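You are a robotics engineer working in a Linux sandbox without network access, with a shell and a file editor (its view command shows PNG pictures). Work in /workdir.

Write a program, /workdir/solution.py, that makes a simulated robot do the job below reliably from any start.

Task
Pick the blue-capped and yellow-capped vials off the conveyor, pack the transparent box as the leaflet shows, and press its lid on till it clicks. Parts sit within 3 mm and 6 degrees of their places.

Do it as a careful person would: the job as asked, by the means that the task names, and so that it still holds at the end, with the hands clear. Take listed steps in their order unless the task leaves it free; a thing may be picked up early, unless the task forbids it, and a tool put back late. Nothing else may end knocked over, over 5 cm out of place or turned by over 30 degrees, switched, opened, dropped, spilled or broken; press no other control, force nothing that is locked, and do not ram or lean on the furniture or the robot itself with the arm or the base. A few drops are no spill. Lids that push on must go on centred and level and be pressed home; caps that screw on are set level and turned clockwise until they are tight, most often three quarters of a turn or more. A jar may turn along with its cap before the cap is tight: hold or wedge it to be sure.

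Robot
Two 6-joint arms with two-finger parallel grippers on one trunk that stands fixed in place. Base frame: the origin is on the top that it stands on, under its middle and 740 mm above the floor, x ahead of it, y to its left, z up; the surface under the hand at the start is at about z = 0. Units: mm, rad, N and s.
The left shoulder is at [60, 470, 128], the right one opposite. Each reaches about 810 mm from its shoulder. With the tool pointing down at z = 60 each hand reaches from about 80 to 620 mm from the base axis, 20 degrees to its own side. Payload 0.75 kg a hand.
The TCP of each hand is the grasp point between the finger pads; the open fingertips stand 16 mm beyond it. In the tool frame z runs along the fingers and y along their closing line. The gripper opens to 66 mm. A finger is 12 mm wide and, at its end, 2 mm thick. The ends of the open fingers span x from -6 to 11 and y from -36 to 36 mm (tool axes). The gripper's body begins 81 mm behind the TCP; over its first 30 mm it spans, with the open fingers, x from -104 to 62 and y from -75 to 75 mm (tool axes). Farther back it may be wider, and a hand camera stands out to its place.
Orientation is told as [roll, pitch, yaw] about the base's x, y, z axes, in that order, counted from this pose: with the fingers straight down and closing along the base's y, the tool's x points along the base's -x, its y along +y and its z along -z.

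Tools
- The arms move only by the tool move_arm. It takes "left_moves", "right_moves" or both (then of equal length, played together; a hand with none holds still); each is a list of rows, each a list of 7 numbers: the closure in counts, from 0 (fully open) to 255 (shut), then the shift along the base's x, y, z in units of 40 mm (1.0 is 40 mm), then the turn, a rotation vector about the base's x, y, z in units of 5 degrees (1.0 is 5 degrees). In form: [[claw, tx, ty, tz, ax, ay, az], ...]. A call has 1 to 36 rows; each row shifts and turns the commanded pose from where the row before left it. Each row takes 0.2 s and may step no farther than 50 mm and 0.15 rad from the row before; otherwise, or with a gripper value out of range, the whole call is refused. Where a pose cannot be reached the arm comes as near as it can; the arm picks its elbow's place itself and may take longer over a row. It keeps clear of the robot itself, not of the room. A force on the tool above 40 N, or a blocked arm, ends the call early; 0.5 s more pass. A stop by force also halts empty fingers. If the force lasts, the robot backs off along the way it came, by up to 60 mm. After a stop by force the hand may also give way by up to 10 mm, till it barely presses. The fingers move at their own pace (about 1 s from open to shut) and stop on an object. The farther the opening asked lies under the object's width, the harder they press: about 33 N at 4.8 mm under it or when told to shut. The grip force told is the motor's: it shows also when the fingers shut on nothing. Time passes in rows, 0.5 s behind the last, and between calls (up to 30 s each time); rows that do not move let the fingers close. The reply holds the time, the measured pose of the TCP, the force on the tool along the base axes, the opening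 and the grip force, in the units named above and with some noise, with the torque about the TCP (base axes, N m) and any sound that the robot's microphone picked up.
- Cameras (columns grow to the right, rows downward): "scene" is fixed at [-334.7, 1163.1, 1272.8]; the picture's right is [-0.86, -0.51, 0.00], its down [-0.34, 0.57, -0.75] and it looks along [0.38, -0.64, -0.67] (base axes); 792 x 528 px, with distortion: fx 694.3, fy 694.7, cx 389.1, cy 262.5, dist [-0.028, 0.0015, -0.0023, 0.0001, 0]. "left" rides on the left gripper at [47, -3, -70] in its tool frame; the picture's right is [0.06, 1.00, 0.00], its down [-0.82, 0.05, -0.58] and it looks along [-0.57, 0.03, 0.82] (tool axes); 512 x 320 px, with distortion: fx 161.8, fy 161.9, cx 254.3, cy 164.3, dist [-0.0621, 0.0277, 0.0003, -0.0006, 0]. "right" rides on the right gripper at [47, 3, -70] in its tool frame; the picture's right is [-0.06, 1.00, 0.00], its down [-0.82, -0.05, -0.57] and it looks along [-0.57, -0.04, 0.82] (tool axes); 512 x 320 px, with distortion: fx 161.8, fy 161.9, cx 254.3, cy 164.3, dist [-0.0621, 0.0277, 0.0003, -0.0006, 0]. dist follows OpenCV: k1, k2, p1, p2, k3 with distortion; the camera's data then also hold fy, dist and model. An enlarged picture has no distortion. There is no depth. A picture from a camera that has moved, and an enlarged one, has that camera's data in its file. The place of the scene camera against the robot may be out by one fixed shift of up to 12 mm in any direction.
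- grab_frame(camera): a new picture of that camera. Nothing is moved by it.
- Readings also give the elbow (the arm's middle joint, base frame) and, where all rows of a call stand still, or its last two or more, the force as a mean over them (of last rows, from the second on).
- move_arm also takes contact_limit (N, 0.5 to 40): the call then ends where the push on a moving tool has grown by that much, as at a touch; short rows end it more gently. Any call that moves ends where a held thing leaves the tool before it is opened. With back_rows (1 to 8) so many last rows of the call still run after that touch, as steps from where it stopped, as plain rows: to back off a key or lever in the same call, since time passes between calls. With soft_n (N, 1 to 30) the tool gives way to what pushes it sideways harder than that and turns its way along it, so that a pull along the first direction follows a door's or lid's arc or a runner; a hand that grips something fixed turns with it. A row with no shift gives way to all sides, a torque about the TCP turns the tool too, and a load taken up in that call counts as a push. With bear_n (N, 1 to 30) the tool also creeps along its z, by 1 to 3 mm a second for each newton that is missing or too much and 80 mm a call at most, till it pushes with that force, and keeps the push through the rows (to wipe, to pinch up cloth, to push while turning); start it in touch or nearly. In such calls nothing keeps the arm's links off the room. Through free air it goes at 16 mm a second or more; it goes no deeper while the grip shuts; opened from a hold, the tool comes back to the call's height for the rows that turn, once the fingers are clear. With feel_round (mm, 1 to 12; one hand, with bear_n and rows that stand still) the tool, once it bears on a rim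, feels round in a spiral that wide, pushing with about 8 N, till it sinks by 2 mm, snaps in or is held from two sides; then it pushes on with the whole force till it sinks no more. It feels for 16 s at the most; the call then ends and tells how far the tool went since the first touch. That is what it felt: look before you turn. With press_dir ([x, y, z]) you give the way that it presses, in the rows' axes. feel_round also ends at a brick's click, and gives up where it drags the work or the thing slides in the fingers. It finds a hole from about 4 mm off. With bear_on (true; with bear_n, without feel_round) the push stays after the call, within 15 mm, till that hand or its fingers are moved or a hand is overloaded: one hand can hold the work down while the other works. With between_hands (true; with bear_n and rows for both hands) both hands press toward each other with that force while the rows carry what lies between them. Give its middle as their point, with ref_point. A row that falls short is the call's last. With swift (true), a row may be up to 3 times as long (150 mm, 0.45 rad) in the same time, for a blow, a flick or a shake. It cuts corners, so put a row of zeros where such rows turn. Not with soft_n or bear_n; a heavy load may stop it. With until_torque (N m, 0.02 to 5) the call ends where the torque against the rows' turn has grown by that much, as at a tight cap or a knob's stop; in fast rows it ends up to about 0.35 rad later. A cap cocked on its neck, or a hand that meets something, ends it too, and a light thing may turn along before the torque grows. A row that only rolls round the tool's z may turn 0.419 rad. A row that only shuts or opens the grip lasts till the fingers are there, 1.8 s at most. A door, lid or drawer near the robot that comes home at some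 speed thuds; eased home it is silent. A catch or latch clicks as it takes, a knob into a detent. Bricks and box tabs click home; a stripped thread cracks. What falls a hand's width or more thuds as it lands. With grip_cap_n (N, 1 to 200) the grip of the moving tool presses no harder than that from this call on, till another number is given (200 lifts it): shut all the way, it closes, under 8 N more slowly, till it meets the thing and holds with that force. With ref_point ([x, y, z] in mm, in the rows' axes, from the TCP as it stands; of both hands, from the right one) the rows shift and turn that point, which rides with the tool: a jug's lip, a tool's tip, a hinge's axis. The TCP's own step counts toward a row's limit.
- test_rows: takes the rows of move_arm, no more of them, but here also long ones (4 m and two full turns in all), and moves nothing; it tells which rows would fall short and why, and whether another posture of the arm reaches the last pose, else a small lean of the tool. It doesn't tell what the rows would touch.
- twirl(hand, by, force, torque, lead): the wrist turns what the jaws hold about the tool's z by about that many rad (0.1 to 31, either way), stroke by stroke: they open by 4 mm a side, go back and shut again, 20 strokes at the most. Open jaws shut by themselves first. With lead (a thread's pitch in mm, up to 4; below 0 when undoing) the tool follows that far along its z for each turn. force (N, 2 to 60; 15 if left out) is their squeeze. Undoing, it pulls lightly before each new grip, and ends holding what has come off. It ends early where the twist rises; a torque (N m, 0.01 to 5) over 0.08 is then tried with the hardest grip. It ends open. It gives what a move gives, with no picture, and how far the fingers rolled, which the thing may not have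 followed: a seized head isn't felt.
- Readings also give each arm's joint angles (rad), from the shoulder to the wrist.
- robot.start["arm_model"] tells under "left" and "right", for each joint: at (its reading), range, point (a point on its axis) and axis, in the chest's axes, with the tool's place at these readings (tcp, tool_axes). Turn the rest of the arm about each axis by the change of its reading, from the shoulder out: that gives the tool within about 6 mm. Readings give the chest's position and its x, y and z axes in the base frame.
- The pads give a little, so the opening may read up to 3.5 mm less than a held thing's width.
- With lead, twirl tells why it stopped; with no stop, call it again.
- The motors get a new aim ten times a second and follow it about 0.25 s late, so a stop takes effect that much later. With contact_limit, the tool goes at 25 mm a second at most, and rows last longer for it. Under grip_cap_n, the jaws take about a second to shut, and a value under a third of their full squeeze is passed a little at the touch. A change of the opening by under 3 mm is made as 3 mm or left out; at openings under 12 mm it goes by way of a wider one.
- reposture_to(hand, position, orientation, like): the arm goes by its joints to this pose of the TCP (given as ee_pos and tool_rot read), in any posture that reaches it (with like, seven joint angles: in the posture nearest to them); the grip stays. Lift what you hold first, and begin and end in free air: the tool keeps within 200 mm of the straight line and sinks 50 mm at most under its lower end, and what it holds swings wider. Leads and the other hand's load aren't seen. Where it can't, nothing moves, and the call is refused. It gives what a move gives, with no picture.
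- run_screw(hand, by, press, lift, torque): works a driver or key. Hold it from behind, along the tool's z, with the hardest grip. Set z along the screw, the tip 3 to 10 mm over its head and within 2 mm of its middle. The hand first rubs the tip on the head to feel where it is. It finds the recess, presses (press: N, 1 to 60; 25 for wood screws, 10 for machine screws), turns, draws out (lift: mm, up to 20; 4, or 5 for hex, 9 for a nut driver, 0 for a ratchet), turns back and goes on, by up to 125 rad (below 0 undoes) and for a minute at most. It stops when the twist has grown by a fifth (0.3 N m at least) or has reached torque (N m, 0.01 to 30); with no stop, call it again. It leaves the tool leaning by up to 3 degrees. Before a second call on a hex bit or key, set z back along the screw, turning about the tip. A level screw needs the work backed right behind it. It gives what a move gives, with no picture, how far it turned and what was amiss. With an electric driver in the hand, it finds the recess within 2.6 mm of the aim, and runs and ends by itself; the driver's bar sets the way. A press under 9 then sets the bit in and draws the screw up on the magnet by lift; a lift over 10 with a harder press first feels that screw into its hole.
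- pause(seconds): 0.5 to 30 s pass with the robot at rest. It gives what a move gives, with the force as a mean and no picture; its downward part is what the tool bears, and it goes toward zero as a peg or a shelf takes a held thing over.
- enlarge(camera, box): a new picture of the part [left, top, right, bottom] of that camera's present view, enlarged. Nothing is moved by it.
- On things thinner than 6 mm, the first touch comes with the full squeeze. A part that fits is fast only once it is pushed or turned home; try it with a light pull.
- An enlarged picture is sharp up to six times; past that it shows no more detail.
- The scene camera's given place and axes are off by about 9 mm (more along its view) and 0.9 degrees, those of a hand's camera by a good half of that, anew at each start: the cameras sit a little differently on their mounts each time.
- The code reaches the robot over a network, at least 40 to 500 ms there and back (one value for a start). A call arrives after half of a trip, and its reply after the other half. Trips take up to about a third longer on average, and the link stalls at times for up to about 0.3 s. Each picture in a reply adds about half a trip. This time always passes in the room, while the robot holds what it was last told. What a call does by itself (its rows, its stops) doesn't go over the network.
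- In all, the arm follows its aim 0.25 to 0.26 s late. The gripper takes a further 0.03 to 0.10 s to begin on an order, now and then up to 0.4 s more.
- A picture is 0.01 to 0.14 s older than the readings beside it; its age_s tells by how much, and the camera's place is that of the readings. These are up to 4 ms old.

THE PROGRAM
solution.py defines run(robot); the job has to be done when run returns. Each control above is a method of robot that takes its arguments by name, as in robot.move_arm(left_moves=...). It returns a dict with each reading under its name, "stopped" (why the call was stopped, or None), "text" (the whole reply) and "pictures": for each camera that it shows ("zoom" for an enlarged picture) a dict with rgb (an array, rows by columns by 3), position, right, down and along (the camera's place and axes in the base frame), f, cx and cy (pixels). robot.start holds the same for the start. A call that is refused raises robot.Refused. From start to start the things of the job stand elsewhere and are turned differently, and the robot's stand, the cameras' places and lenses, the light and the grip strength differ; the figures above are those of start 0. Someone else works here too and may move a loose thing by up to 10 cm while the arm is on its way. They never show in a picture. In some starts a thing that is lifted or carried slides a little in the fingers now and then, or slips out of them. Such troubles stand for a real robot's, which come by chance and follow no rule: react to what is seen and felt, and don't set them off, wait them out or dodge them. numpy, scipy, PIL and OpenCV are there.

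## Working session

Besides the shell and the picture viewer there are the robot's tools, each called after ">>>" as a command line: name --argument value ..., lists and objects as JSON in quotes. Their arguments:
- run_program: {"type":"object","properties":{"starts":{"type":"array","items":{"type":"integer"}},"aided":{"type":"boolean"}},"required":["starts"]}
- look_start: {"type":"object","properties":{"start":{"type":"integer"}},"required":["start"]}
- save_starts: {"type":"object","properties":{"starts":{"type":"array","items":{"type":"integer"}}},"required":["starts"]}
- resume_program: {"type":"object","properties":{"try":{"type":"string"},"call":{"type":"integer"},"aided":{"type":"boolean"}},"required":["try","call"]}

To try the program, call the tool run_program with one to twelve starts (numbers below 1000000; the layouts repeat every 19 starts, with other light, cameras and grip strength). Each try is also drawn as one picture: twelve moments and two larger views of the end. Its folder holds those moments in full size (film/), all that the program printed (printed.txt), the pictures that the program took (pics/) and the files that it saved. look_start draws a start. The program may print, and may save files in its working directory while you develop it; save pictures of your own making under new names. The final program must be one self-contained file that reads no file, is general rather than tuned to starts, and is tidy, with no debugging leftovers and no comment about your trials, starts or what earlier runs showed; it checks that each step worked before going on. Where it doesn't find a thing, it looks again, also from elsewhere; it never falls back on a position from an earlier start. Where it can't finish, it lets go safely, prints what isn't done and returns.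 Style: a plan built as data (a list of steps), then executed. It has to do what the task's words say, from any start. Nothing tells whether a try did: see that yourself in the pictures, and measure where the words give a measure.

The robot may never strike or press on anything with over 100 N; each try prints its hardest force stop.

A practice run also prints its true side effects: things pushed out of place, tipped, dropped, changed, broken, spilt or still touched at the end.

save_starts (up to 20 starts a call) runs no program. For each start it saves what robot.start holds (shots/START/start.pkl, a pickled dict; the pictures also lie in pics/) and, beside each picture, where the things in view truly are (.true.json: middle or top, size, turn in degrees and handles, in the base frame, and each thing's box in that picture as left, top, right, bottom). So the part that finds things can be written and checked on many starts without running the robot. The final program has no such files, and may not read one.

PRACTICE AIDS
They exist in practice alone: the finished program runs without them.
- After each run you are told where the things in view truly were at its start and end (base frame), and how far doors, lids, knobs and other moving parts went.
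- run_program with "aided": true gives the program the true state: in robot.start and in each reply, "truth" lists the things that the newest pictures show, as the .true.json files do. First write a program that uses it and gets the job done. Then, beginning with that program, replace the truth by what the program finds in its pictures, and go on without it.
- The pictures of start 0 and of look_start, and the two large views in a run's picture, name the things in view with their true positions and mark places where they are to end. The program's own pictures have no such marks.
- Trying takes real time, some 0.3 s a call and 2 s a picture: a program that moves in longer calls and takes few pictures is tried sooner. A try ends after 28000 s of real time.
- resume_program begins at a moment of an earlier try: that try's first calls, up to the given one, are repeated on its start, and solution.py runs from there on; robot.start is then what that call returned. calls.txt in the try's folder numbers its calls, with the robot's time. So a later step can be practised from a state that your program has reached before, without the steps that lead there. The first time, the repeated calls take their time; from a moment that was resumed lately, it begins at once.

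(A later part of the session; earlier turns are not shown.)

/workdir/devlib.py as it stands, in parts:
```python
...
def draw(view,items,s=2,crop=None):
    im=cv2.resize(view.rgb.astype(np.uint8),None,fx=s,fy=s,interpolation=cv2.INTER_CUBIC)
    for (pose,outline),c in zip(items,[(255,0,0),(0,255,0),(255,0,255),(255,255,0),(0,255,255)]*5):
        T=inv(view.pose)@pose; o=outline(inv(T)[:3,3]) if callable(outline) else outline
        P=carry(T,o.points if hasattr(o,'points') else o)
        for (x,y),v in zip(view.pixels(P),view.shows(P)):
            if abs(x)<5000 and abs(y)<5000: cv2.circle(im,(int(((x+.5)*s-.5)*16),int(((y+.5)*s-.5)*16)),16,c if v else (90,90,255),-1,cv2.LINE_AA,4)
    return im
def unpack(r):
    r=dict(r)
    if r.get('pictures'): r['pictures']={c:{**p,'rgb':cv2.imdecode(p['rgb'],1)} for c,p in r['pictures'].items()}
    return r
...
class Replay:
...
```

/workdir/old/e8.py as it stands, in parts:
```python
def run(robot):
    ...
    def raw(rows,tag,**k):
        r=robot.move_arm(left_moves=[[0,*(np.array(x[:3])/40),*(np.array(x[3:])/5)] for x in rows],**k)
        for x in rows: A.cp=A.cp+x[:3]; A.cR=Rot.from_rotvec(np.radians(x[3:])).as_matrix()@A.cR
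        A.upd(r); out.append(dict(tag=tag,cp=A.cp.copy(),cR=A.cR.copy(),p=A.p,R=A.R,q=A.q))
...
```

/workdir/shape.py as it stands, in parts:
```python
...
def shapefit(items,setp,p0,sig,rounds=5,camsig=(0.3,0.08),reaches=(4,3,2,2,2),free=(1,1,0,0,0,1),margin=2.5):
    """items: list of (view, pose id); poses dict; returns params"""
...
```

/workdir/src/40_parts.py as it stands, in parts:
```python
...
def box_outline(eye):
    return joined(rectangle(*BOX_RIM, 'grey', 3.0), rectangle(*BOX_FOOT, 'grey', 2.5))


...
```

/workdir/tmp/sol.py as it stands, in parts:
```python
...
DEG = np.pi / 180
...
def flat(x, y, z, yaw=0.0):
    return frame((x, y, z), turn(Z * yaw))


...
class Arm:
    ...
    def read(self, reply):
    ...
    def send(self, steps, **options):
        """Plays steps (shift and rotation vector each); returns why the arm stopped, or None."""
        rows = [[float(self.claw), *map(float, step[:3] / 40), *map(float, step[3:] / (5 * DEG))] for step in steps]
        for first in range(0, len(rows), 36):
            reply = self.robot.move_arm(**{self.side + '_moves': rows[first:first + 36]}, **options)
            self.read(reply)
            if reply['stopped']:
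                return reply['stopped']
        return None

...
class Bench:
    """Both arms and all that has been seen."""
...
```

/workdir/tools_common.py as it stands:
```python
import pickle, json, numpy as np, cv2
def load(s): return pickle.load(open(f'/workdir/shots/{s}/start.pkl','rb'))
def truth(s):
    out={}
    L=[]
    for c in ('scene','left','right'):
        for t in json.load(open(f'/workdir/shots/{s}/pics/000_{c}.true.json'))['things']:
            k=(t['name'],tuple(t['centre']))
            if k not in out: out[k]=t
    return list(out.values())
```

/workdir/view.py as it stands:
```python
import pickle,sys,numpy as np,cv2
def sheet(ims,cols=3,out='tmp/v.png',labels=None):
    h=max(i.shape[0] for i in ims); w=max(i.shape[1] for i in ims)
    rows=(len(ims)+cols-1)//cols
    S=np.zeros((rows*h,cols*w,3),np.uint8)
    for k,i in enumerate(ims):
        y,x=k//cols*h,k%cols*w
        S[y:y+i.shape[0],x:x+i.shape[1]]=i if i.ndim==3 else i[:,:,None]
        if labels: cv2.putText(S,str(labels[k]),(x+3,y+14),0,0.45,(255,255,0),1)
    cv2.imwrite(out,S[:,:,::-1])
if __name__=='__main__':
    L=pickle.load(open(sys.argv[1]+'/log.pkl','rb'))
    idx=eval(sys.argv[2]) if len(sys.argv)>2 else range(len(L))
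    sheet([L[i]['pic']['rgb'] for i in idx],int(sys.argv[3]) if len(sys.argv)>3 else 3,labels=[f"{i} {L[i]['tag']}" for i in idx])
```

>>> run_program --starts '[0,2,6]'

```text
start 0: the program ran to its end; ended at 101 s after 66 calls; force stops 0; side effects: none; picture: runs/015_start0/film.png
truly, at the start (base frame, mm): vial insert middle [243.0, 385.0, 19.0], turned 99.0 degrees; blue-capped sample vial middle [439.0, 426.0, 74.0], turned -99.0 degrees; blue-capped sample vial middle [428.0, 365.0, 74.0], turned -101.0 degrees; yellow-capped solvent vial middle [426.0, 315.0, 74.0], turned -135.0 degrees; blue-capped sample vial middle [432.0, 252.0, 74.0], turned -117.0 degrees; blue-capped sample vial middle [435.0, 195.0, 74.0], turned -50.0 degrees; yellow-capped solvent vial middle [429.0, 133.0, 74.0], turned -91.0 degrees; blue-capped sample vial middle [426.0, 74.0, 74.0], turned -84.0 degrees; blue-capped sample vial middle [434.0, -46.0, 74.0], turned -117.0 degrees; yellow-capped solvent vial middle [434.0, -107.0, 74.0], turned -138.0 degrees; blue-capped sample vial middle [437.0, -333.0, 74.0], turned 63.0 degrees; blue-capped sample vial middle [427.0, -225.0, 74.0], turned -108.0 degrees; yellow-capped solvent vial middle [428.0, -287.0, 74.0], turned -125.0 degrees; desiccant canister middle [125.0, -103.0, 16.0], turned 106.0 degrees; transparent lid middle [229.0, -258.0, 16.0], turned -143.0 degrees; red-capped sample vial middle [434.0, 16.0, 74.0], turned -134.0 degrees
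truly, at the end (base frame, mm): vial insert middle [249.0, 385.0, 19.0], turned 105.0 degrees; blue-capped sample vial middle [439.0, 426.0, 74.0], turned -99.0 degrees; blue-capped sample vial middle [428.0, 365.0, 74.0], turned -101.0 degrees; yellow-capped solvent vial middle [426.0, 315.0, 74.0], turned -135.0 degrees; blue-capped sample vial middle [432.0, 252.0, 74.0], turned -117.0 degrees; blue-capped sample vial middle [435.0, 195.0, 74.0], turned -50.0 degrees; yellow-capped solvent vial middle [429.0, 133.0, 74.0], turned -91.0 degrees; blue-capped sample vial middle [426.0, 74.0, 74.0], turned -84.0 degrees; blue-capped sample vial middle [434.0, -46.0, 74.0], turned -117.0 degrees; yellow-capped solvent vial middle [434.0, -107.0, 74.0], turned -138.0 degrees; blue-capped sample vial middle [437.0, -333.0, 74.0], turned 63.0 degrees; blue-capped sample vial middle [427.0, -225.0, 74.0], turned -108.0 degrees; yellow-capped solvent vial middle [428.0, -287.0, 74.0], turned -125.0 degrees; desiccant canister middle [125.0, -103.0, 16.0], turned 106.0 degrees; transparent lid middle [229.0, -258.0, 16.0], turned -143.0 degrees; large transparent box middle [275.0, 75.0, 31.0], turned -90.0 degrees
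True [242.91 381.45] -81.79467697517175
box [268.87  70.92   1.7 ] [ 0.97 -0.86 89.39]
1.0 198
box [269.81  72.55   2.4 ] [ 0.02 -0.54 89.07]
1.0 180
box [268.85  71.59   1.24] [ 0.22 -0.43 89.17]
1.0 242
box [269.22  70.94   1.4 ] [ 0.34  0.27 89.24]
1.0 261
box [269.35  71.5    1.9 ] [ 0.36 -0.25 89.18]
1.0 177
plan 0.09365989832396532 3.141592653589793 40.0 0.0
box rehearsal [269.24  71.45   1.11] [ 0.5  -0.02 89.17]
1.0 150
insert [242.65 381.2   -0.08] [  0.1    0.08 -81.73]
1.0 292
None
miss [ 1.77  0.65 -0.68] [0.3 0.7 5.1]
insert [242.64 381.42   0.02] [  0.15   0.01 -81.77]
0.9949494949494949 197
None 29.9 [-0.3  0.7  9.2]
insert gripped [241.42 380.05  -0.06] [  0.16  -0.03 -81.83]
0.9767441860465116 168
in hand [ 0.96  0.03 38.16] [-61.69 168.75  -0.29]
stopped in row 6 (left hand): the held thing left the tool; the commanded pose is now the measured one
lifted in hand [-0.16  0.73  0.16] [ 0.09 -0.12  0.1 ] vs place [-27.28 310.49  93.01   0.14   0.33   8.98] 0.07 8 F [ 1.4 -0.8  2.6]
None
None
over in hand [-0.07  0.23  0.26] [0.41 1.02 0.87] vs place [ -3.64   1.25 114.16   1.56  -0.46   0.59] 0.09 10 F [-6.  12.8 -2.9]
z 80 None in hand [-0.04  0.15  0.94] [-0.14  1.95  1.25] vs place [ 2.43  0.35 80.35  0.73  0.64  0.51] 0.13 15 F [-0.3 -2.1  4.7]
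z 70 None in hand [ 0.21 -0.12  1.7 ] [-1.33  1.42  1.36] vs place [-1.02  1.19 67.55  0.2   1.41 -0.06] 0.09 10 F [-0.9  1.9  1.8]
z 66 None in hand [-0.62  0.11  1.09] [-1.86  0.98  1.04] vs place [ 0.41  1.36 66.76  0.02  0.98 -0.46] 0.06 7 F [-0.4  1.2  2.5]
z 54 None in hand [-0.77  0.02  1.62] [-2.48  1.68  0.7 ] vs place [ 0.85 -1.27 54.43  0.52  0.29 -0.23] 0.17 20 F [ 0.9 -1.3  4.2]
z 30 None in hand [0.15 0.26 1.57] [-2.59  1.47  0.04] vs place [-2.15  0.87 30.33 -0.01  0.25 -0.79] 0.09 10 F [ 2.3 -1.8  3.2]
z 8 None in hand [0.09 0.86 1.15] [-2.75 -0.11 -0.16] vs place [ 0.19 -0.92  7.64 -1.88  0.26 -0.47] 0.04 5 F [ 0.9 -1.8  3.3]
z -2 None in hand [-2.34  2.38  0.5 ] [-2.81 -1.07  0.33] vs place [ 1.68  2.53 -1.52 -1.1  -0.11  0.43] 0.14 16 F [-4.7 11.2  0.2]
insert in box [268.77  70.06  -2.08] [ -0.16  -0.16 -90.86]
0.19518716577540107 73
real 88 s, cpu 8 s, calls 66, pictures 29

start 2: the program ran to its end; ended at 112 s after 66 calls; force stops 0; side effects: none; picture: runs/015_start2/film.png
truly, at the start (base frame, mm): vial insert middle [168.0, 186.0, 19.0], turned 114.0 degrees; blue-capped sample vial middle [421.0, 290.0, 74.0], turned 39.0 degrees; blue-capped sample vial middle [426.0, 176.0, 74.0], turned -102.0 degrees; yellow-capped solvent vial middle [425.0, 116.0, 74.0], turned -135.0 degrees; blue-capped sample vial middle [435.0, 65.0, 74.0], turned -12.0 degrees; blue-capped sample vial middle [435.0, -5.0, 74.0], turned -50.0 degrees; yellow-capped solvent vial middle [432.0, -84.0, 74.0], turned 125.0 degrees; blue-capped sample vial middle [435.0, -135.0, 74.0], turned -86.0 degrees; blue-capped sample vial middle [434.0, -246.0, 74.0], turned -117.0 degrees; yellow-capped solvent vial middle [434.0, -307.0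, 74.0], turned -138.0 degrees; blue-capped sample vial middle [430.0, -375.0, 74.0], turned -101.0 degrees; blue-capped sample vial middle [420.0, -474.0, 74.0], turned 30.0 degrees; yellow-capped solvent vial middle [424.0, -517.0, 74.0], turned 10.0 degrees; desiccant canister middle [485.0, -415.0, 16.0], turned -62.0 degrees; transparent lid middle [254.0, -430.0, 16.0], turned -28.0 degrees; red-capped sample vial middle [434.0, -184.0, 74.0], turned -134.0 degrees
truly, at the end (base frame, mm): vial insert middle [274.0, -124.0, 23.0], turned 90.0 degrees; blue-capped sample vial middle [421.0, 290.0, 74.0], turned 39.0 degrees; blue-capped sample vial middle [426.0, 176.0, 74.0], turned -102.0 degrees; yellow-capped solvent vial middle [425.0, 116.0, 74.0], turned -135.0 degrees; blue-capped sample vial middle [435.0, 65.0, 74.0], turned -12.0 degrees; blue-capped sample vial middle [435.0, -5.0, 74.0], turned -50.0 degrees; yellow-capped solvent vial middle [432.0, -84.0, 74.0], turned 125.0 degrees; blue-capped sample vial middle [435.0, -135.0, 74.0], turned -86.0 degrees; blue-capped sample vial middle [434.0, -246.0, 74.0], turned -117.0 degrees; yellow-capped solvent vial middle [434.0, -307.0, 74.0], turned -138.0 degrees; blue-capped sample vial middle [430.0, -375.0, 74.0], turned -101.0 degrees; blue-capped sample vial middle [420.0, -474.0, 74.0], turned 30.0 degrees; yellow-capped solvent vial middle [424.0, -517.0, 74.0], turned 10.0 degrees; desiccant canister middle [485.0, -415.0, 16.0], turned -62.0 degrees; transparent lid middle [254.0, -430.0, 16.0], turned -28.0 degrees; large transparent box middle [275.0, -125.0, 31.0], turned -90.0 degrees
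True [160.   187.41] -65.42601098457392
box [ 264.92 -121.75    3.55] [ 1.01 -0.11 89.93]
0.6909722222222222 199
box [ 267.87 -121.99    3.51] [ 0.16 -0.92 89.9 ]
0.7168141592920354 162
box [ 266.03 -122.23    2.88] [ 0.97 -0.09 90.1 ]
0.85546875 219
box [ 266.11 -123.67    1.06] [ 0.9   0.44 90.27]
0.8972332015810277 227
box [ 267.15 -123.48    0.56] [-0.01 -0.39 90.15]
0.9846153846153847 192
plan 6.5756189227202375 3.141592653589793 20.0 29.999999999999996
box rehearsal [ 267.27 -123.23    0.75] [ 0.35 -0.03 90.29]
0.9142857142857143 128
insert [160.37 187.29  -0.09] [ -0.13   0.06 -65.26]
0.9957627118644068 235
None
miss [-0.06 -0.88  0.36] [-0.1 -1.9  5.1]
insert [160.39 187.33  -0.07] [ -0.17   0.01 -65.28]
0.8975903614457831 149
None 27.9 [ 1.2 -1.2  2.2]
insert gripped [161.5  188.31   0.17] [ -0.24  -0.02 -65.22]
0.88 110
in hand [21.88  0.74 34.81] [  26.34 -147.94   -7.35]
None
lifted in hand [0.79 0.67 0.86] [-0.21 -0.82 -0.51] vs place [-107.44  310.1   116.19   -0.54    0.19   24.24] 0.9 113 F [ 0.2 -2.1 -8. ]
None
None
over in hand [0.25 0.36 0.86] [-0.24 -0.8  -0.51] vs place [  1.16   1.88 104.09   1.12  -0.24  -0.16] 0.87 110 F [-5.6 20.1 -4.1]
z 80 None in hand [-0.04  0.57  0.35] [-0.22 -0.66 -0.56] vs place [ 0.18 -0.77 76.6   0.21 -0.06 -0.03] 0.89 113 F [  5.3 -18.    1. ]
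z 70 None in hand [0.09 0.79 0.48] [-0.21 -0.68 -0.59] vs place [ 0.52 -0.06 70.42  0.19 -0.08 -0.01] 0.87 110 F [  5.2 -17.5   0.7]
z 66 None in hand [0.16 0.81 0.32] [-0.28 -0.65 -0.56] vs place [-0.07  1.04 64.67  0.25  0.05  0.09] 0.88 112 F [  5.4 -17.2   1.5]
z 54 None in hand [0.12 0.26 0.68] [-0.2  -0.66 -0.54] vs place [-0.68  0.32 54.08 -0.5   0.17 -0.03] 0.89 112 F [  5.1 -16.9   1.1]
z 30 None in hand [-0.13  0.66  0.36] [-0.22 -0.49 -0.59] vs place [ 0.75  1.47 34.29 -0.58 -0.45  0.06] 0.87 109 F [-2.5  7.6 -0.1]
z 8 None in hand [0.35 0.51 0.51] [-0.16 -0.62 -0.56] vs place [-0.72  0.5  10.58 -0.16  0.13  0.1 ] 0.87 110 F [ 2.  -3.7  3.6]
z -2 None in hand [0.   0.52 0.88] [-0.18 -0.13 -0.54] vs place [0.75 0.13 0.89 0.1  0.11 0.19] 0.88 111 F [-0.9  3.5  7.1]
insert in box [ 267.01 -121.8     4.01] [  0.08   0.3  -89.81]
0.9915966386554622 354
real 105 s, cpu 7 s, calls 66, pictures 29

start 6: the program ran to its end; ended at 115 s after 66 calls; force stops 0; side effects: none; picture: runs/015_start6/film.png
truly, at the start (base frame, mm): vial insert middle [68.0, 266.0, 19.0], turned -31.0 degrees; blue-capped sample vial middle [339.0, 408.0, 74.0], turned 121.0 degrees; blue-capped sample vial middle [331.0, 160.0, 74.0], turned -161.0 degrees; yellow-capped solvent vial middle [325.0, 215.0, 74.0], turned -135.0 degrees; blue-capped sample vial middle [320.0, 346.0, 74.0], turned -20.0 degrees; blue-capped sample vial middle [335.0, 95.0, 74.0], turned -50.0 degrees; yellow-capped solvent vial middle [329.0, 33.0, 74.0], turned -91.0 degrees; blue-capped sample vial middle [326.0, -26.0, 74.0], turned -84.0 degrees; blue-capped sample vial middle [339.0, -154.0, 74.0], turned 33.0 degrees; yellow-capped solvent vial middle [334.0, -207.0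, 74.0], turned -138.0 degrees; blue-capped sample vial middle [325.0, -266.0, 74.0], turned -90.0 degrees; blue-capped sample vial middle [327.0, -325.0, 74.0], turned -108.0 degrees; yellow-capped solvent vial middle [328.0, -387.0, 74.0], turned -125.0 degrees; desiccant canister middle [432.0, -135.0, 16.0], turned 109.0 degrees; transparent lid middle [104.0, -279.0, 16.0], turned -3.0 degrees; red-capped sample vial middle [334.0, -84.0, 74.0], turned -134.0 degrees
truly, at the end (base frame, mm): vial insert middle [173.0, -24.0, 23.0], turned -90.0 degrees; blue-capped sample vial middle [339.0, 408.0, 74.0], turned 121.0 degrees; blue-capped sample vial middle [331.0, 160.0, 74.0], turned -161.0 degrees; yellow-capped solvent vial middle [327.0, 195.0, 74.0], turned -122.0 degrees; blue-capped sample vial middle [320.0, 346.0, 74.0], turned -20.0 degrees; blue-capped sample vial middle [335.0, 95.0, 74.0], turned -50.0 degrees; yellow-capped solvent vial middle [329.0, 33.0, 74.0], turned -91.0 degrees; blue-capped sample vial middle [326.0, -26.0, 74.0], turned -84.0 degrees; blue-capped sample vial middle [339.0, -154.0, 74.0], turned 33.0 degrees; yellow-capped solvent vial middle [334.0, -207.0, 74.0], turned -138.0 degrees; blue-capped sample vial middle [325.0, -266.0, 74.0], turned -90.0 degrees; blue-capped sample vial middle [327.0, -325.0, 74.0], turned -108.0 degrees; yellow-capped solvent vial middle [328.0, -387.0, 74.0], turned -125.0 degrees; desiccant canister middle [432.0, -135.0, 16.0], turned 109.0 degrees; transparent lid middle [104.0, -279.0, 16.0], turned -3.0 degrees; large transparent box middle [175.0, -24.0, 31.0], turned -90.0 degrees
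True [ 63.51 264.26] -32.21490337723717
box [166.26 -26.37   3.91] [ 0.09 -1.42 89.16]
0.7335766423357665 201
box [166.32 -27.6    2.76] [ 0.25 -1.09 88.91]
0.9308755760368663 202
box [165.54 -27.81   1.57] [ 0.22 -0.52 89.18]
0.9208333333333333 221
box [165.79 -28.29   1.59] [-0.04  0.34 89.  ]
1.0 272
box [165.24 -27.61   2.05] [ 0.04 -0.17 88.95]
0.9824561403508771 168
plan 1.203318475362995 3.141592653589793 340.0 10.0
box rehearsal [165.76 -26.91   2.49] [-0.42 -0.44 88.97]
0.9558823529411765 130
insert [ 63.39 264.13  -0.1 ] [  0.14   0.08 -32.19]
1.0 273
None
miss [-0.77 -0.71  0.16] [-0.5  0.1  6.1]
insert [ 63.54 264.25  -0.18] [  0.11   0.05 -32.13]
0.9685863874345549 185
None 28.1 [ 0.6 -0.4  9.1]
insert gripped [ 65.4  265.69  -0.19] [  0.09   0.05 -32.08]
0.9523809523809523 140
in hand [ 9.7   1.34 38.34] [ -29.36 -167.35    3.03]
None
lifted in hand [ 1.15  0.33 -2.63] [-0.24  0.69  1.31] vs place [-100.85  290.46  114.53    0.15    1.08   60.13] 0.16 24 F [-0.5 -2.5 -7.8]
None
None
over in hand [ 2.7  0.1 -3.8] [-0.91 -2.36  3.02] vs place [  1.44  -2.16 108.35  -2.21   0.61   1.52] 0.19 31 F [-2.3 11.2 -3.2]
z 80 None in hand [ 3.22 -0.66 -5.76] [-1.34 -3.91  3.83] vs place [-0.89  2.36 75.66 -1.43  0.16  0.79] 0.23 38 F [-2.3  8.3 -1.1]
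z 70 None in hand [ 4.5  -1.77 -7.17] [-2.58 -4.84  3.32] vs place [-1.23 -2.23 70.02 -1.27  1.33 -0.38] 0.32 53 F [-3.6 14.4 -3.5]
z 66 None in hand [ 5.07 -2.31 -6.68] [-4.74 -6.85  2.91] vs place [-0.15 -1.19 66.76 -1.93  2.26 -0.89] 0.42 70 F [-3.4 13.2 -2.9]
z 54 None in hand [ 6.07 -2.28 -2.12] [ -5.8  -12.04   3.06] vs place [-0.36 -2.15 59.2  -5.28  1.19  0.26] 0.58 95 F [-2.4 12.7 -0.7]
z 30 None in hand [ 6.66 -1.88  0.44] [ -6.1  -15.46   3.18] vs place [-0.81  0.24 34.78 -3.63  0.49  0.03] 0.96 159 F [-2.1 11.8 -0.1]
z 8 None in hand [ 6.22 -1.65  0.72] [ -6.17 -15.44   3.2 ] vs place [-0.06  1.56  7.14  0.03 -0.16 -0.01] 1.0 165 F [-2.8 15.6 -0.3]
z -2 None in hand [ 6.44 -1.98  0.49] [ -6.26 -15.24   3.12] vs place [-0.3   0.2   1.6  -0.02 -0.06 -0.04] 0.99 163 F [  1.3 -10.1  15.6]
insert in box [164.31 -26.65   3.74] [ -0.05   0.1  -91.13]
0.9970760233918129 341
real 105 s, cpu 8 s, calls 66, pictures 29
```

```bash
cd /workdir && cat > pv.py <<'E'
import sys
from devlib import *
r=Replay(sys.argv[1]); pics=[(i,unpack(x)['pictures']) for i,(n,k,x) in enumerate(r.log) if x.get('pictures')]
idx=eval(sys.argv[2]); sel=[pics[i] for i in idx]
sheet([np.uint8(list(p.values())[0]['rgb']) for i,p in sel],int(sys.argv[3]) if len(sys.argv)>3 else 3,labels=[f'{j} call {i+1}' for j,(i,p) in zip(idx,sel)])
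E
python3 pv.py 015_start6 "[15,16,17,18,19,20,23,25,27]"; python3 - <<'E'
from devlib import *
for run in ('015_start0','015_start6'):
    r=Replay(run)
    for i,(n,k,x) in enumerate(r.log):
        if 39<=i<=45 and n=='move_arm': print(i+1,len(k['left_moves']),x['text'][:700].replace('\n',' | '))
E
```

```text
40 6 time: 74.6 | left_ee_pos: [244.2, 386.2, 37.9] | left_tool_rot: [0.037, 0.026, -0.757] | left_ft_force: [0.3, 0.7, 5.1] | left_ft_torque: [0.09, 0.3, 0.02] | left_gripper_width: 50.0 | left_grip_force: 0.1 | left_joint angles: [0.469, -0.269, 0.0, 2.55, -0.056, 0.876, -0.253] | left_elbow: [39.8, 480.1, 432.9] | right_ee_pos: [266.4, -431.9, 277.2] | right_tool_rot: [0.019, -0.004, 0.187] | right_ft_force: [0.8, 0.0, 0.2] | right_ft_torque: [-0.04, 0.0, -0.02] | right_gripper_width: 65.9 | right_grip_force: 0.1 | right_joint angles: [0.164, -0.48, 0.0, 1.866, 0.019, 1.754, -0.021] | right_elbow: [-24.0, -484.2, 422.0] | left joints allow a turn about the tool's z of: [2.793, -3.316] | chest position: [0.0, -0.1, 128.1] | chest a
42 3 time: 76.1 | left_ee_pos: [243.7, 386.5, 37.4] | left_tool_rot: [0.037, 0.026, -0.757] | left_ft_force: [-0.3, 0.7, 9.2] | left_mean force: [0.2, -0.52, 7.6] | left_ft_torque: [0.08, 0.31, 0.01] | left_gripper_width: 29.9 | left_grip_force: 32.9 | left_joint angles: [0.469, -0.269, 0.0, 2.552, -0.056, 0.874, -0.253] | left_elbow: [39.8, 480.1, 432.9] | right_ee_pos: [266.4, -431.9, 277.2] | right_tool_rot: [0.019, -0.004, 0.187] | right_ft_force: [0.8, 0.4, -0.1] | right_mean force: [0.89, 0.37, -0.15] | right_ft_torque: [-0.03, -0.01, -0.04] | right_gripper_width: 65.9 | right_grip_force: 0.0 | right_joint angles: [0.164, -0.48, 0.0, 1.866, 0.019, 1.754, -0.021] | right_elbow: [-24.0, -484.2, 422.0] | left joints allow a turn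 a
44 8 time: 78.5 | left_ee_pos: [245.7, 388.5, 132.1] | left_tool_rot: [0.042, 0.031, -0.745] | left_ft_force: [1.4, -0.8, 2.6] | left_ft_torque: [0.03, 0.2, 0.0] | left_gripper_width: 0.0 | left_grip_force: 25.5 | left_joint angles: [0.461, -0.457, 0.0, 2.34, -0.051, 1.279, -0.271] | left_elbow: [-11.2, 505.0, 423.0] | right_ee_pos: [266.4, -431.9, 277.2] | right_tool_rot: [0.019, -0.004, 0.188] | right_ft_force: [1.1, 0.3, -0.8] | right_ft_torque: [-0.03, 0.0, -0.01] | right_gripper_width: 65.9 | right_grip_force: 0.0 | right_joint angles: [0.164, -0.48, 0.0, 1.866, 0.019, 1.754, -0.021] | right_elbow: [-24.0, -484.2, 422.0] | left joints allow a turn about the tool's z of: [2.793, -3.316] | chest position: [0.0, -0.1, 128.1] | ches
46 9 time: 81.0 | left_ee_pos: [275.7, 224.7, 150.6] | left_tool_rot: [0.045, 0.04, -0.893] | left_ft_force: [-5.5, 7.7, -2.9] | left_ft_torque: [-0.18, -0.26, -0.07] | left_gripper_width: 0.0 | left_grip_force: 25.8 | left_joint angles: [0.878, -0.047, 0.0, 1.888, -0.049, 1.34, -0.005] | left_elbow: [88.9, 435.0, 430.1] | right_ee_pos: [266.4, -431.9, 277.2] | right_tool_rot: [0.019, -0.004, 0.188] | right_ft_force: [0.5, 0.8, 0.8] | right_ft_torque: [0.02, 0.01, -0.02] | right_gripper_width: 65.9 | right_grip_force: 0.1 | right_joint angles: [0.164, -0.48, 0.0, 1.866, 0.019, 1.754, -0.021] | right_elbow: [-25.0, -483.6, 422.0] | left joints allow a turn about the tool's z of: [2.967, -2.967] | chest position: [0.0, -0.1, 128.1] | c
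40 6 time: 80.2 | left_ee_pos: [70.5, 260.1, 37.7] | left_tool_rot: [0.042, -0.209, -1.033] | left_ft_force: [-0.5, 0.1, 6.1] | left_ft_torque: [0.24, 0.01, 0.08] | left_gripper_width: 49.9 | left_grip_force: 0.1 | left_joint angles: [1.67, -0.347, 0.0, 2.637, -0.239, 0.723, 0.81] | left_elbow: [64.8, 515.9, 430.0] | right_ee_pos: [266.6, -431.2, 274.8] | right_tool_rot: [0.014, -0.002, 0.183] | right_ft_force: [0.5, 0.6, 0.7] | right_ft_torque: [0.04, 0.0, 0.02] | right_gripper_width: 66.0 | right_grip_force: 0.0 | right_joint angles: [0.171, -0.48, 0.0, 1.873, 0.016, 1.747, -0.01] | right_elbow: [-24.1, -485.1, 422.1] | left joints allow a turn about the tool's z of: [3.84, -2.269] | chest position: [-0.1, -0.1, 128.1] | chest axes
42 3 time: 82.3 | left_ee_pos: [71.0, 260.0, 37.4] | left_tool_rot: [0.042, -0.209, -1.033] | left_ft_force: [0.6, -0.4, 9.1] | left_mean force: [-0.39, 0.06, 7.8] | left_ft_torque: [0.26, 0.01, 0.07] | left_gripper_width: 28.1 | left_grip_force: 25.5 | left_joint angles: [1.667, -0.347, 0.0, 2.639, -0.239, 0.721, 0.808] | left_elbow: [63.9, 516.2, 430.0] | right_ee_pos: [266.6, -431.2, 274.9] | right_tool_rot: [0.014, -0.002, 0.183] | right_ft_force: [0.5, 0.2, -0.6] | right_mean force: [0.94, 0.3, -0.27] | right_ft_torque: [0.01, -0.04, -0.04] | right_gripper_width: 66.0 | right_grip_force: 0.1 | right_joint angles: [0.171, -0.48, 0.0, 1.873, 0.016, 1.747, -0.01] | right_elbow: [-24.1, -485.1, 422.1] | left joints allow a turn abou
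44 8 time: 85.0 | left_ee_pos: [71.5, 256.9, 157.0] | left_tool_rot: [0.047, -0.22, -1.016] | left_ft_force: [-0.5, -2.5, -7.8] | left_ft_torque: [-0.23, -0.02, -0.03] | left_gripper_width: 28.1 | left_grip_force: 26.4 | left_joint angles: [1.677, -0.569, 0.0, 2.346, -0.182, 1.225, 0.716] | left_elbow: [71.9, 581.1, 413.2] | right_ee_pos: [266.5, -431.2, 274.9] | right_tool_rot: [0.014, -0.002, 0.183] | right_ft_force: [0.6, -0.1, 1.4] | right_ft_torque: [0.01, 0.0, -0.03] | right_gripper_width: 66.0 | right_grip_force: 0.0 | right_joint angles: [0.171, -0.48, 0.0, 1.873, 0.016, 1.747, -0.01] | right_elbow: [-24.1, -485.1, 422.1] | left joints allow a turn about the tool's z of: [3.665, -2.269] | chest position: [-0.1, -0.1, 128.1]
46 11 time: 88.3 | left_ee_pos: [265.1, 223.2, 158.6] | left_tool_rot: [0.035, -0.14, -2.053] | left_ft_force: [-5.5, 5.0, -4.0] | left_ft_torque: [-0.15, -0.22, 0.05] | left_gripper_width: 28.1 | left_grip_force: 25.7 | left_joint angles: [0.803, -0.147, 0.0, 1.977, 0.127, 1.236, -1.286] | left_elbow: [70.1, 458.9, 434.1] | right_ee_pos: [266.5, -431.2, 274.9] | right_tool_rot: [0.014, -0.002, 0.183] | right_ft_force: [0.7, 0.3, 0.1] | right_ft_torque: [-0.04, 0.01, 0.01] | right_gripper_width: 66.0 | right_grip_force: 0.1 | right_joint angles: [0.171, -0.48, 0.0, 1.873, 0.016, 1.747, -0.01] | right_elbow: [-24.1, -485.1, 422.1] | left joints allow a turn about the tool's z of: [1.745, -4.363] | chest position: [-0.1, -0.1, 128.1] | 
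```

View /workdir/tmp/v.png

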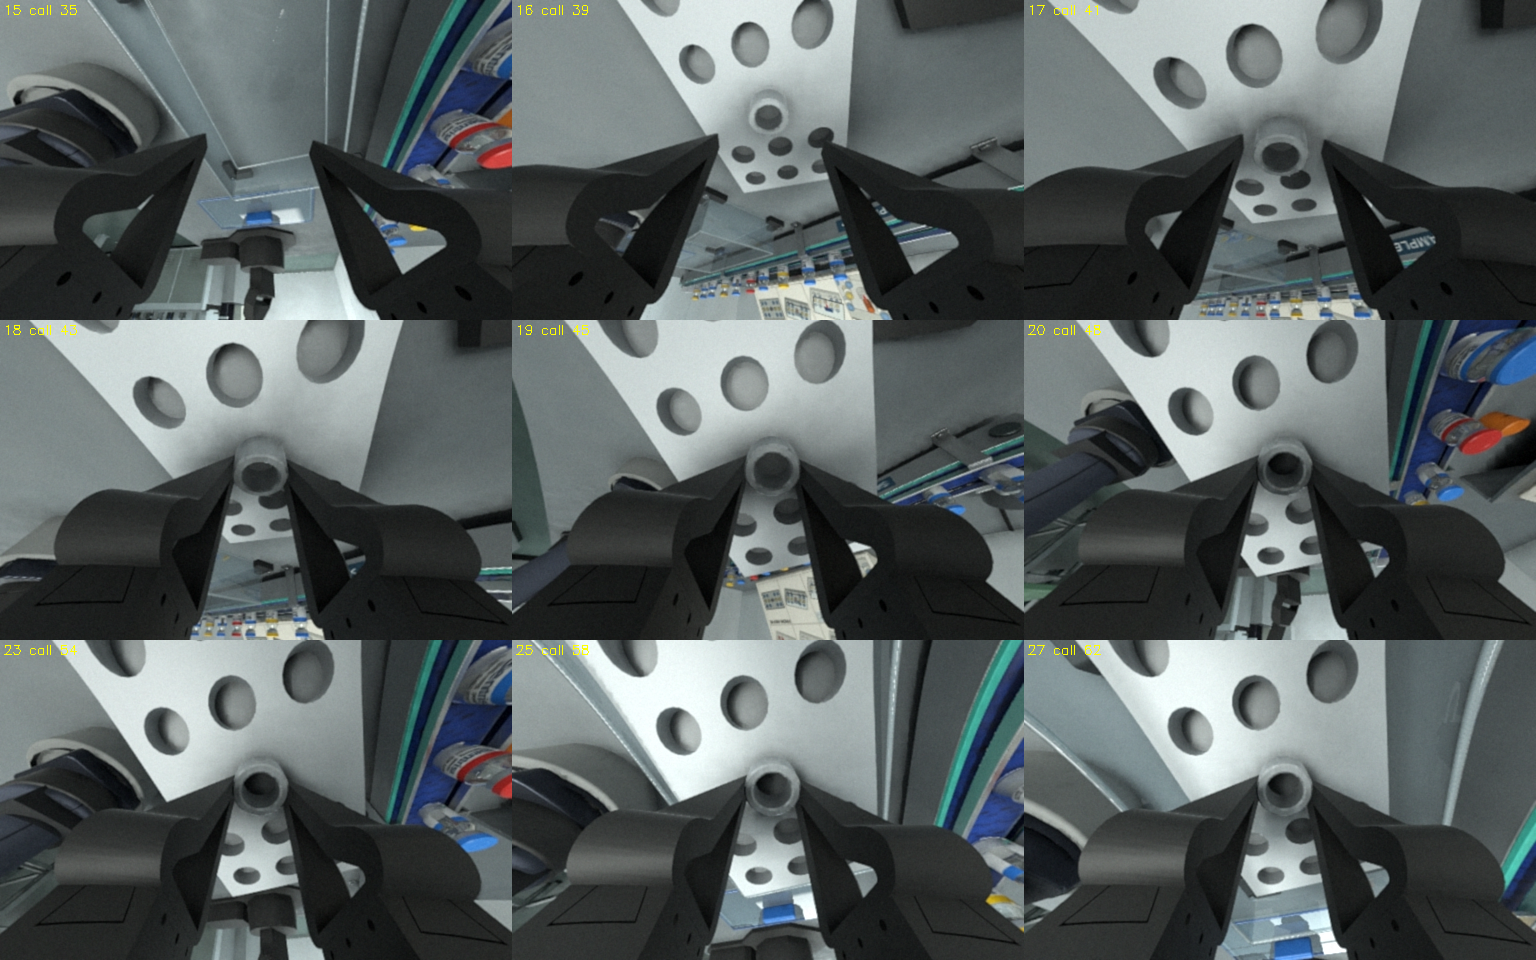

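```bash
cd /workdir && python3 - <<'E'
from devlib import *
ims=[]
for run,js in (('015_start0',(16,17,18,19)),('015_start6',(17,18,20,27)),('015_start2',(17,18,19,27))):
    r=Replay(run); pics=[unpack(x)['pictures'] for n,k,x in r.log if x.get('pictures')]
    for j in js:
        im=np.uint8(list(pics[j].values())[0]['rgb'])[95:185,200:310]
        im=np.clip((im/255.)**0.8*270,0,255).astype(np.uint8)
        ims.append(cv2.resize(im,None,fx=3.4,fy=3.4,interpolation=cv2.INTER_CUBIC))
sheet(ims,4)
E
```

```text
(no output)
```

View /workdir/tmp/v.png

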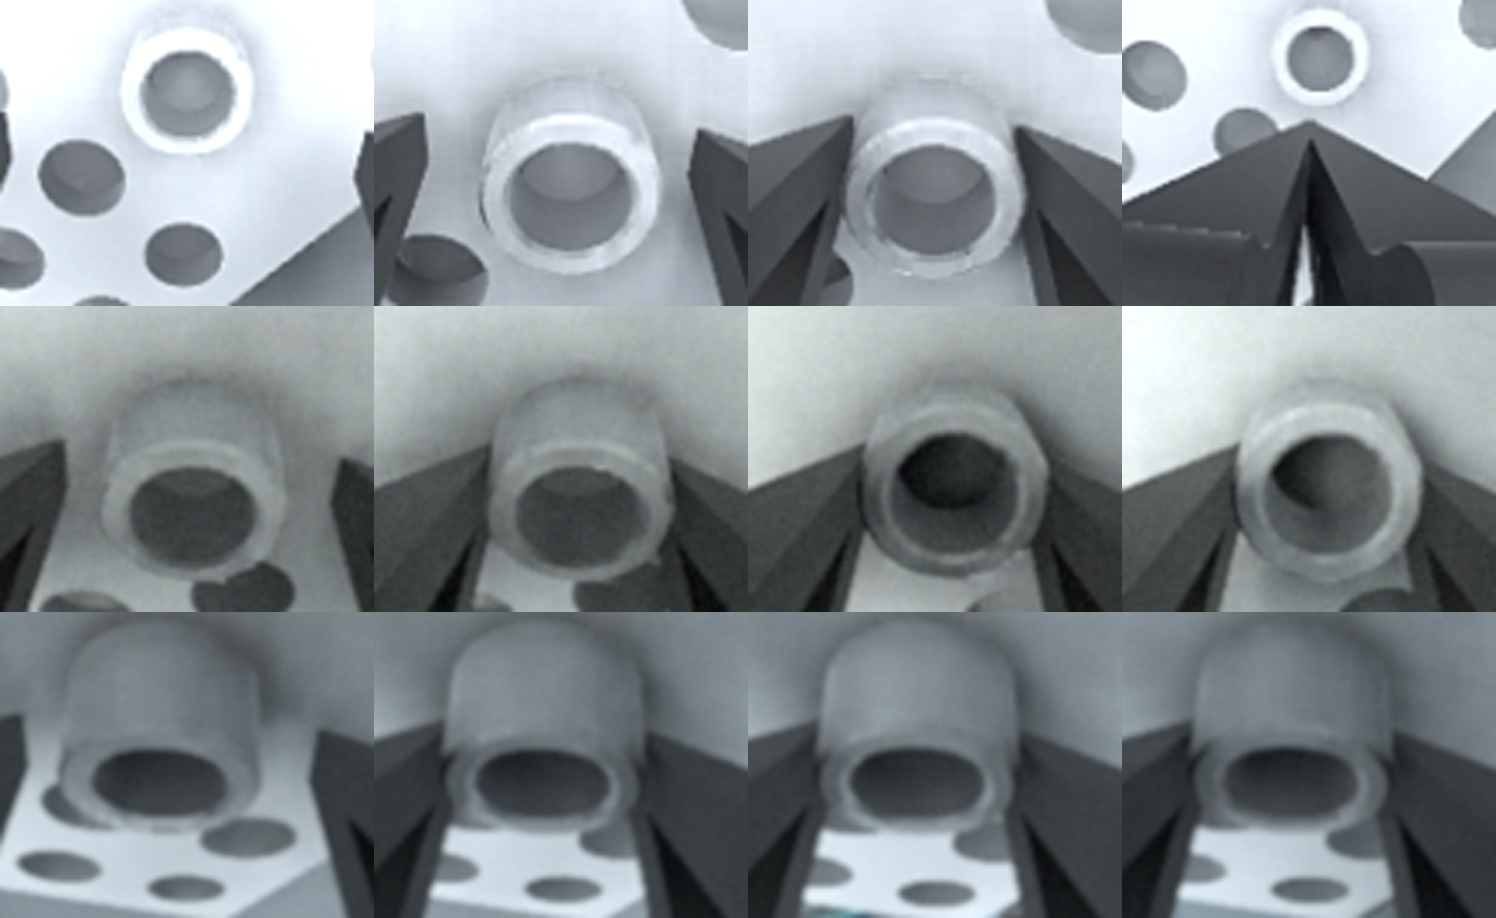

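View /workdir/runs/015_start0/film.png

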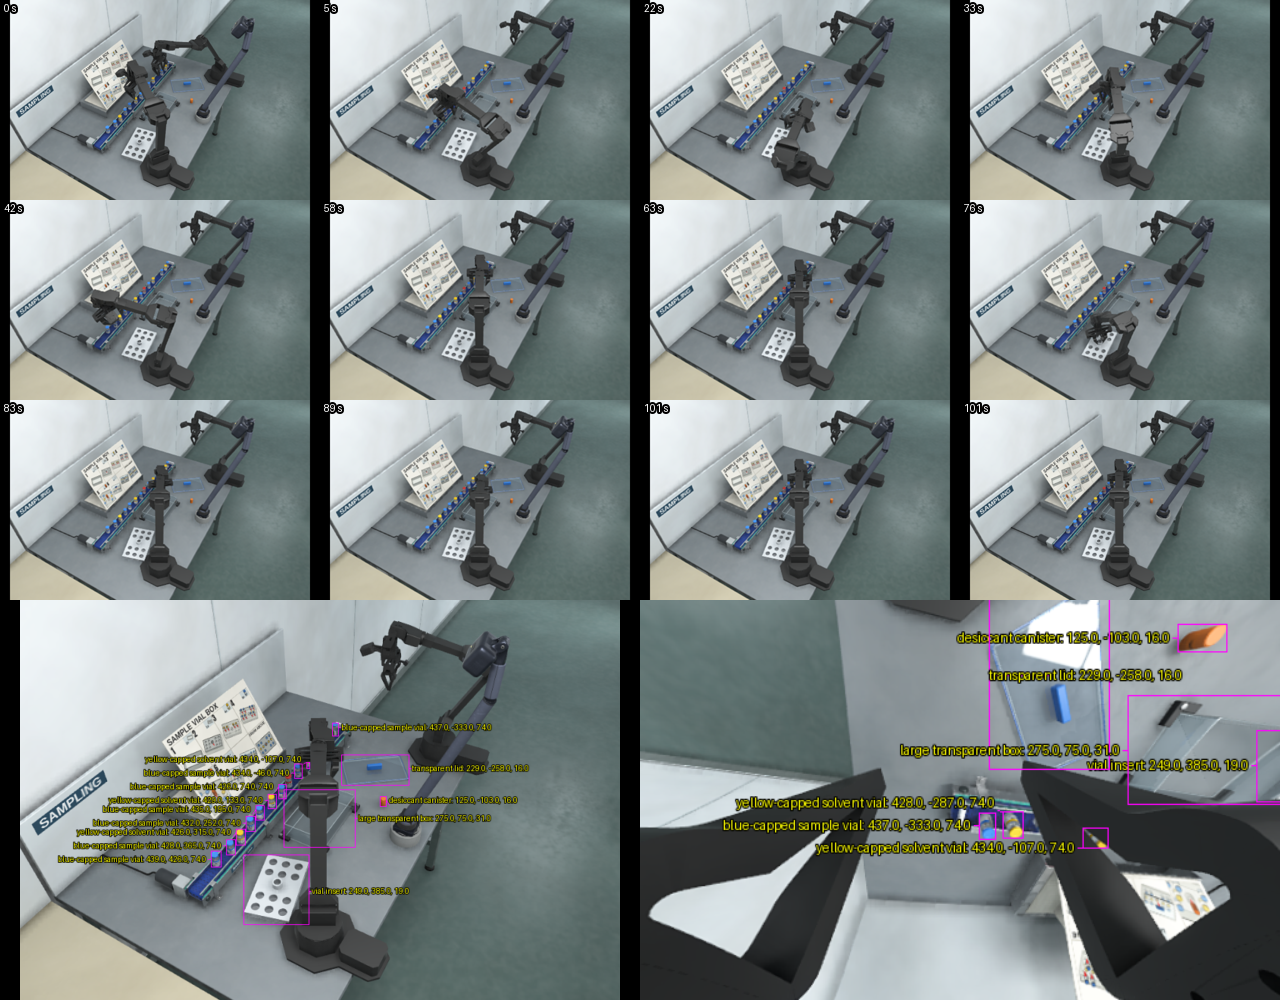

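```bash
cd /workdir && python3 - <<'E'
from devlib import *
r=Replay('015_start0')
for i in (41,43):
    x=r.log[i][2]; print({k:v for k,v in x.items() if not k.startswith('right') and k not in('text','pictures')}); print(x['text'][-500:])
E
```

```text
{'stopped': None, 'time': 76.1, 'left_ee_pos': [243.7, 386.5, 37.4], 'left_tool_rot': [0.037, 0.026, -0.757], 'left_ft_force': [-0.3, 0.7, 9.2], 'left_mean force': [0.2, -0.52, 7.6], 'left_ft_torque': [0.08, 0.31, 0.01], 'left_gripper_width': 29.9, 'left_grip_force': 32.9, 'left_joint angles': [0.469, -0.269, 0.0, 2.552, -0.056, 0.874, -0.253], 'left_elbow': [39.8, 480.1, 432.9], "left joints allow a turn about the tool's z of": [2.793, -3.316], 'chest position': [0.0, -0.1, 128.1], 'chest axes': [[1.0, 0.0, 0.0001], [0.0, 1.0, 0.0001], [-0.0001, -0.0001, 1.0]]}
266.4, -431.9, 277.2]
right_tool_rot: [0.019, -0.004, 0.187]
right_ft_force: [0.8, 0.4, -0.1]
right_mean force: [0.89, 0.37, -0.15]
right_ft_torque: [-0.03, -0.01, -0.04]
right_gripper_width: 65.9
right_grip_force: 0.0
right_joint angles: [0.164, -0.48, 0.0, 1.866, 0.019, 1.754, -0.021]
right_elbow: [-24.0, -484.2, 422.0]
left joints allow a turn about the tool's z of: [2.793, -3.316]
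chest position: [0.0, -0.1, 128.1]
chest axes: [[1.0, 0.0, 0.0001], [0.0, 1.0, 0.0001], [-0.0001, -0.0001, 1.0]]
{'stopped': 'stopped in row 6 (left hand): the held thing left the tool; the commanded pose is now the measured one', 'time': 78.5, 'left_ee_pos': [245.7, 388.5, 132.1], 'left_tool_rot': [0.042, 0.031, -0.745], 'left_ft_force': [1.4, -0.8, 2.6], 'left_ft_torque': [0.03, 0.2, 0.0], 'left_gripper_width': 0.0, 'left_grip_force': 25.5, 'left_joint angles': [0.461, -0.457, 0.0, 2.34, -0.051, 1.279, -0.271], 'left_elbow': [-11.2, 505.0, 423.0], "left joints allow a turn about the tool's z of": [2.793, -3.316], 'chest position': [0.0, -0.1, 128.1], 'chest axes': [[1.0, 0.0, 0.0], [0.0, 1.0, 0.0], [0.0, 0.0, 1.0]], 'stopped in row 6 (left hand)': 'the held thing left the tool; the commanded pose is now the measured one'}
004, 0.188]
right_ft_force: [1.1, 0.3, -0.8]
right_ft_torque: [-0.03, 0.0, -0.01]
right_gripper_width: 65.9
right_grip_force: 0.0
right_joint angles: [0.164, -0.48, 0.0, 1.866, 0.019, 1.754, -0.021]
right_elbow: [-24.0, -484.2, 422.0]
left joints allow a turn about the tool's z of: [2.793, -3.316]
chest position: [0.0, -0.1, 128.1]
chest axes: [[1.0, 0.0, 0.0], [0.0, 1.0, 0.0], [0.0, 0.0, 1.0]]
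stopped in row 6 (left hand): the held thing left the tool; the commanded pose is now the measured one
```

```bash
cd /workdir && cat > t8.py <<'E'
from shape import *
def stage(run,f='dev/stage2.py'):
    rob=Replay(run); views=[]; keep={}
    ol=Bench.look
    def look(s,*a,**k):
        keep['b']=s; v=ol(s,*a,**k); views.append(v); return v
    Bench.look=look
    ns=dict(vars(sol)); ns['print']=lambda *a:None; exec(open(f).read(),ns)
    try: ns['run'](rob)
    except End: pass
    Bench.look=ol
    b=keep['b']; b.robot=None
    for a in b.arms: a.robot=None
    return b,views
if __name__=='__main__':
    D={s:stage(f'015_start{s}') for s in (0,2,6)}
    pickle.dump(D,open('tmp/st2.pkl','wb'))
    B={0:flat(269.3,71.5,0,89.2*DEG),2:flat(266.5,-123,0,90.1*DEG),6:flat(165.6,-27.7,0,89*DEG)}
    def setp(p): sol.BOX_RIM=tuple(p[:3]); sol.BOX_FOOT=tuple(p[3:])
    ims=[]
    for s in D:
        vs=D[s][1][11:16]
        p,P=shapefit((vs,[0]*5,{0:B[s]},lambda e:sol.box_outline(e)),setp,[114.5,69.4,61.5,112.7,67.9,3.5],np.full(6,5.),camsig=(0.5,0.1))
        ims+=[draw(vs[i],[(P[i],sol.box_outline)],3)[:480,350:1150] for i in (2,3)]
    sheet(ims,2)
E
python3 t8.py
```

```text
shape [114.48  69.37  62.51 112.47  67.69   5.11] median res px 0.11389966277896782 poses [[-1.36 -1.11 -0.   -0.   -0.   -0.01]]
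shape [113.93  69.2   65.55 112.41  68.02   7.67] median res px 0.14747149722322428 poses [[-1.59 -1.88  0.   -0.    0.    0.12]]
shape [113.    68.47  64.99 111.41  66.96   7.46] median res px 0.12841843835020791 poses [[ 0.51  0.7   0.   -0.   -0.    0.02]]
```

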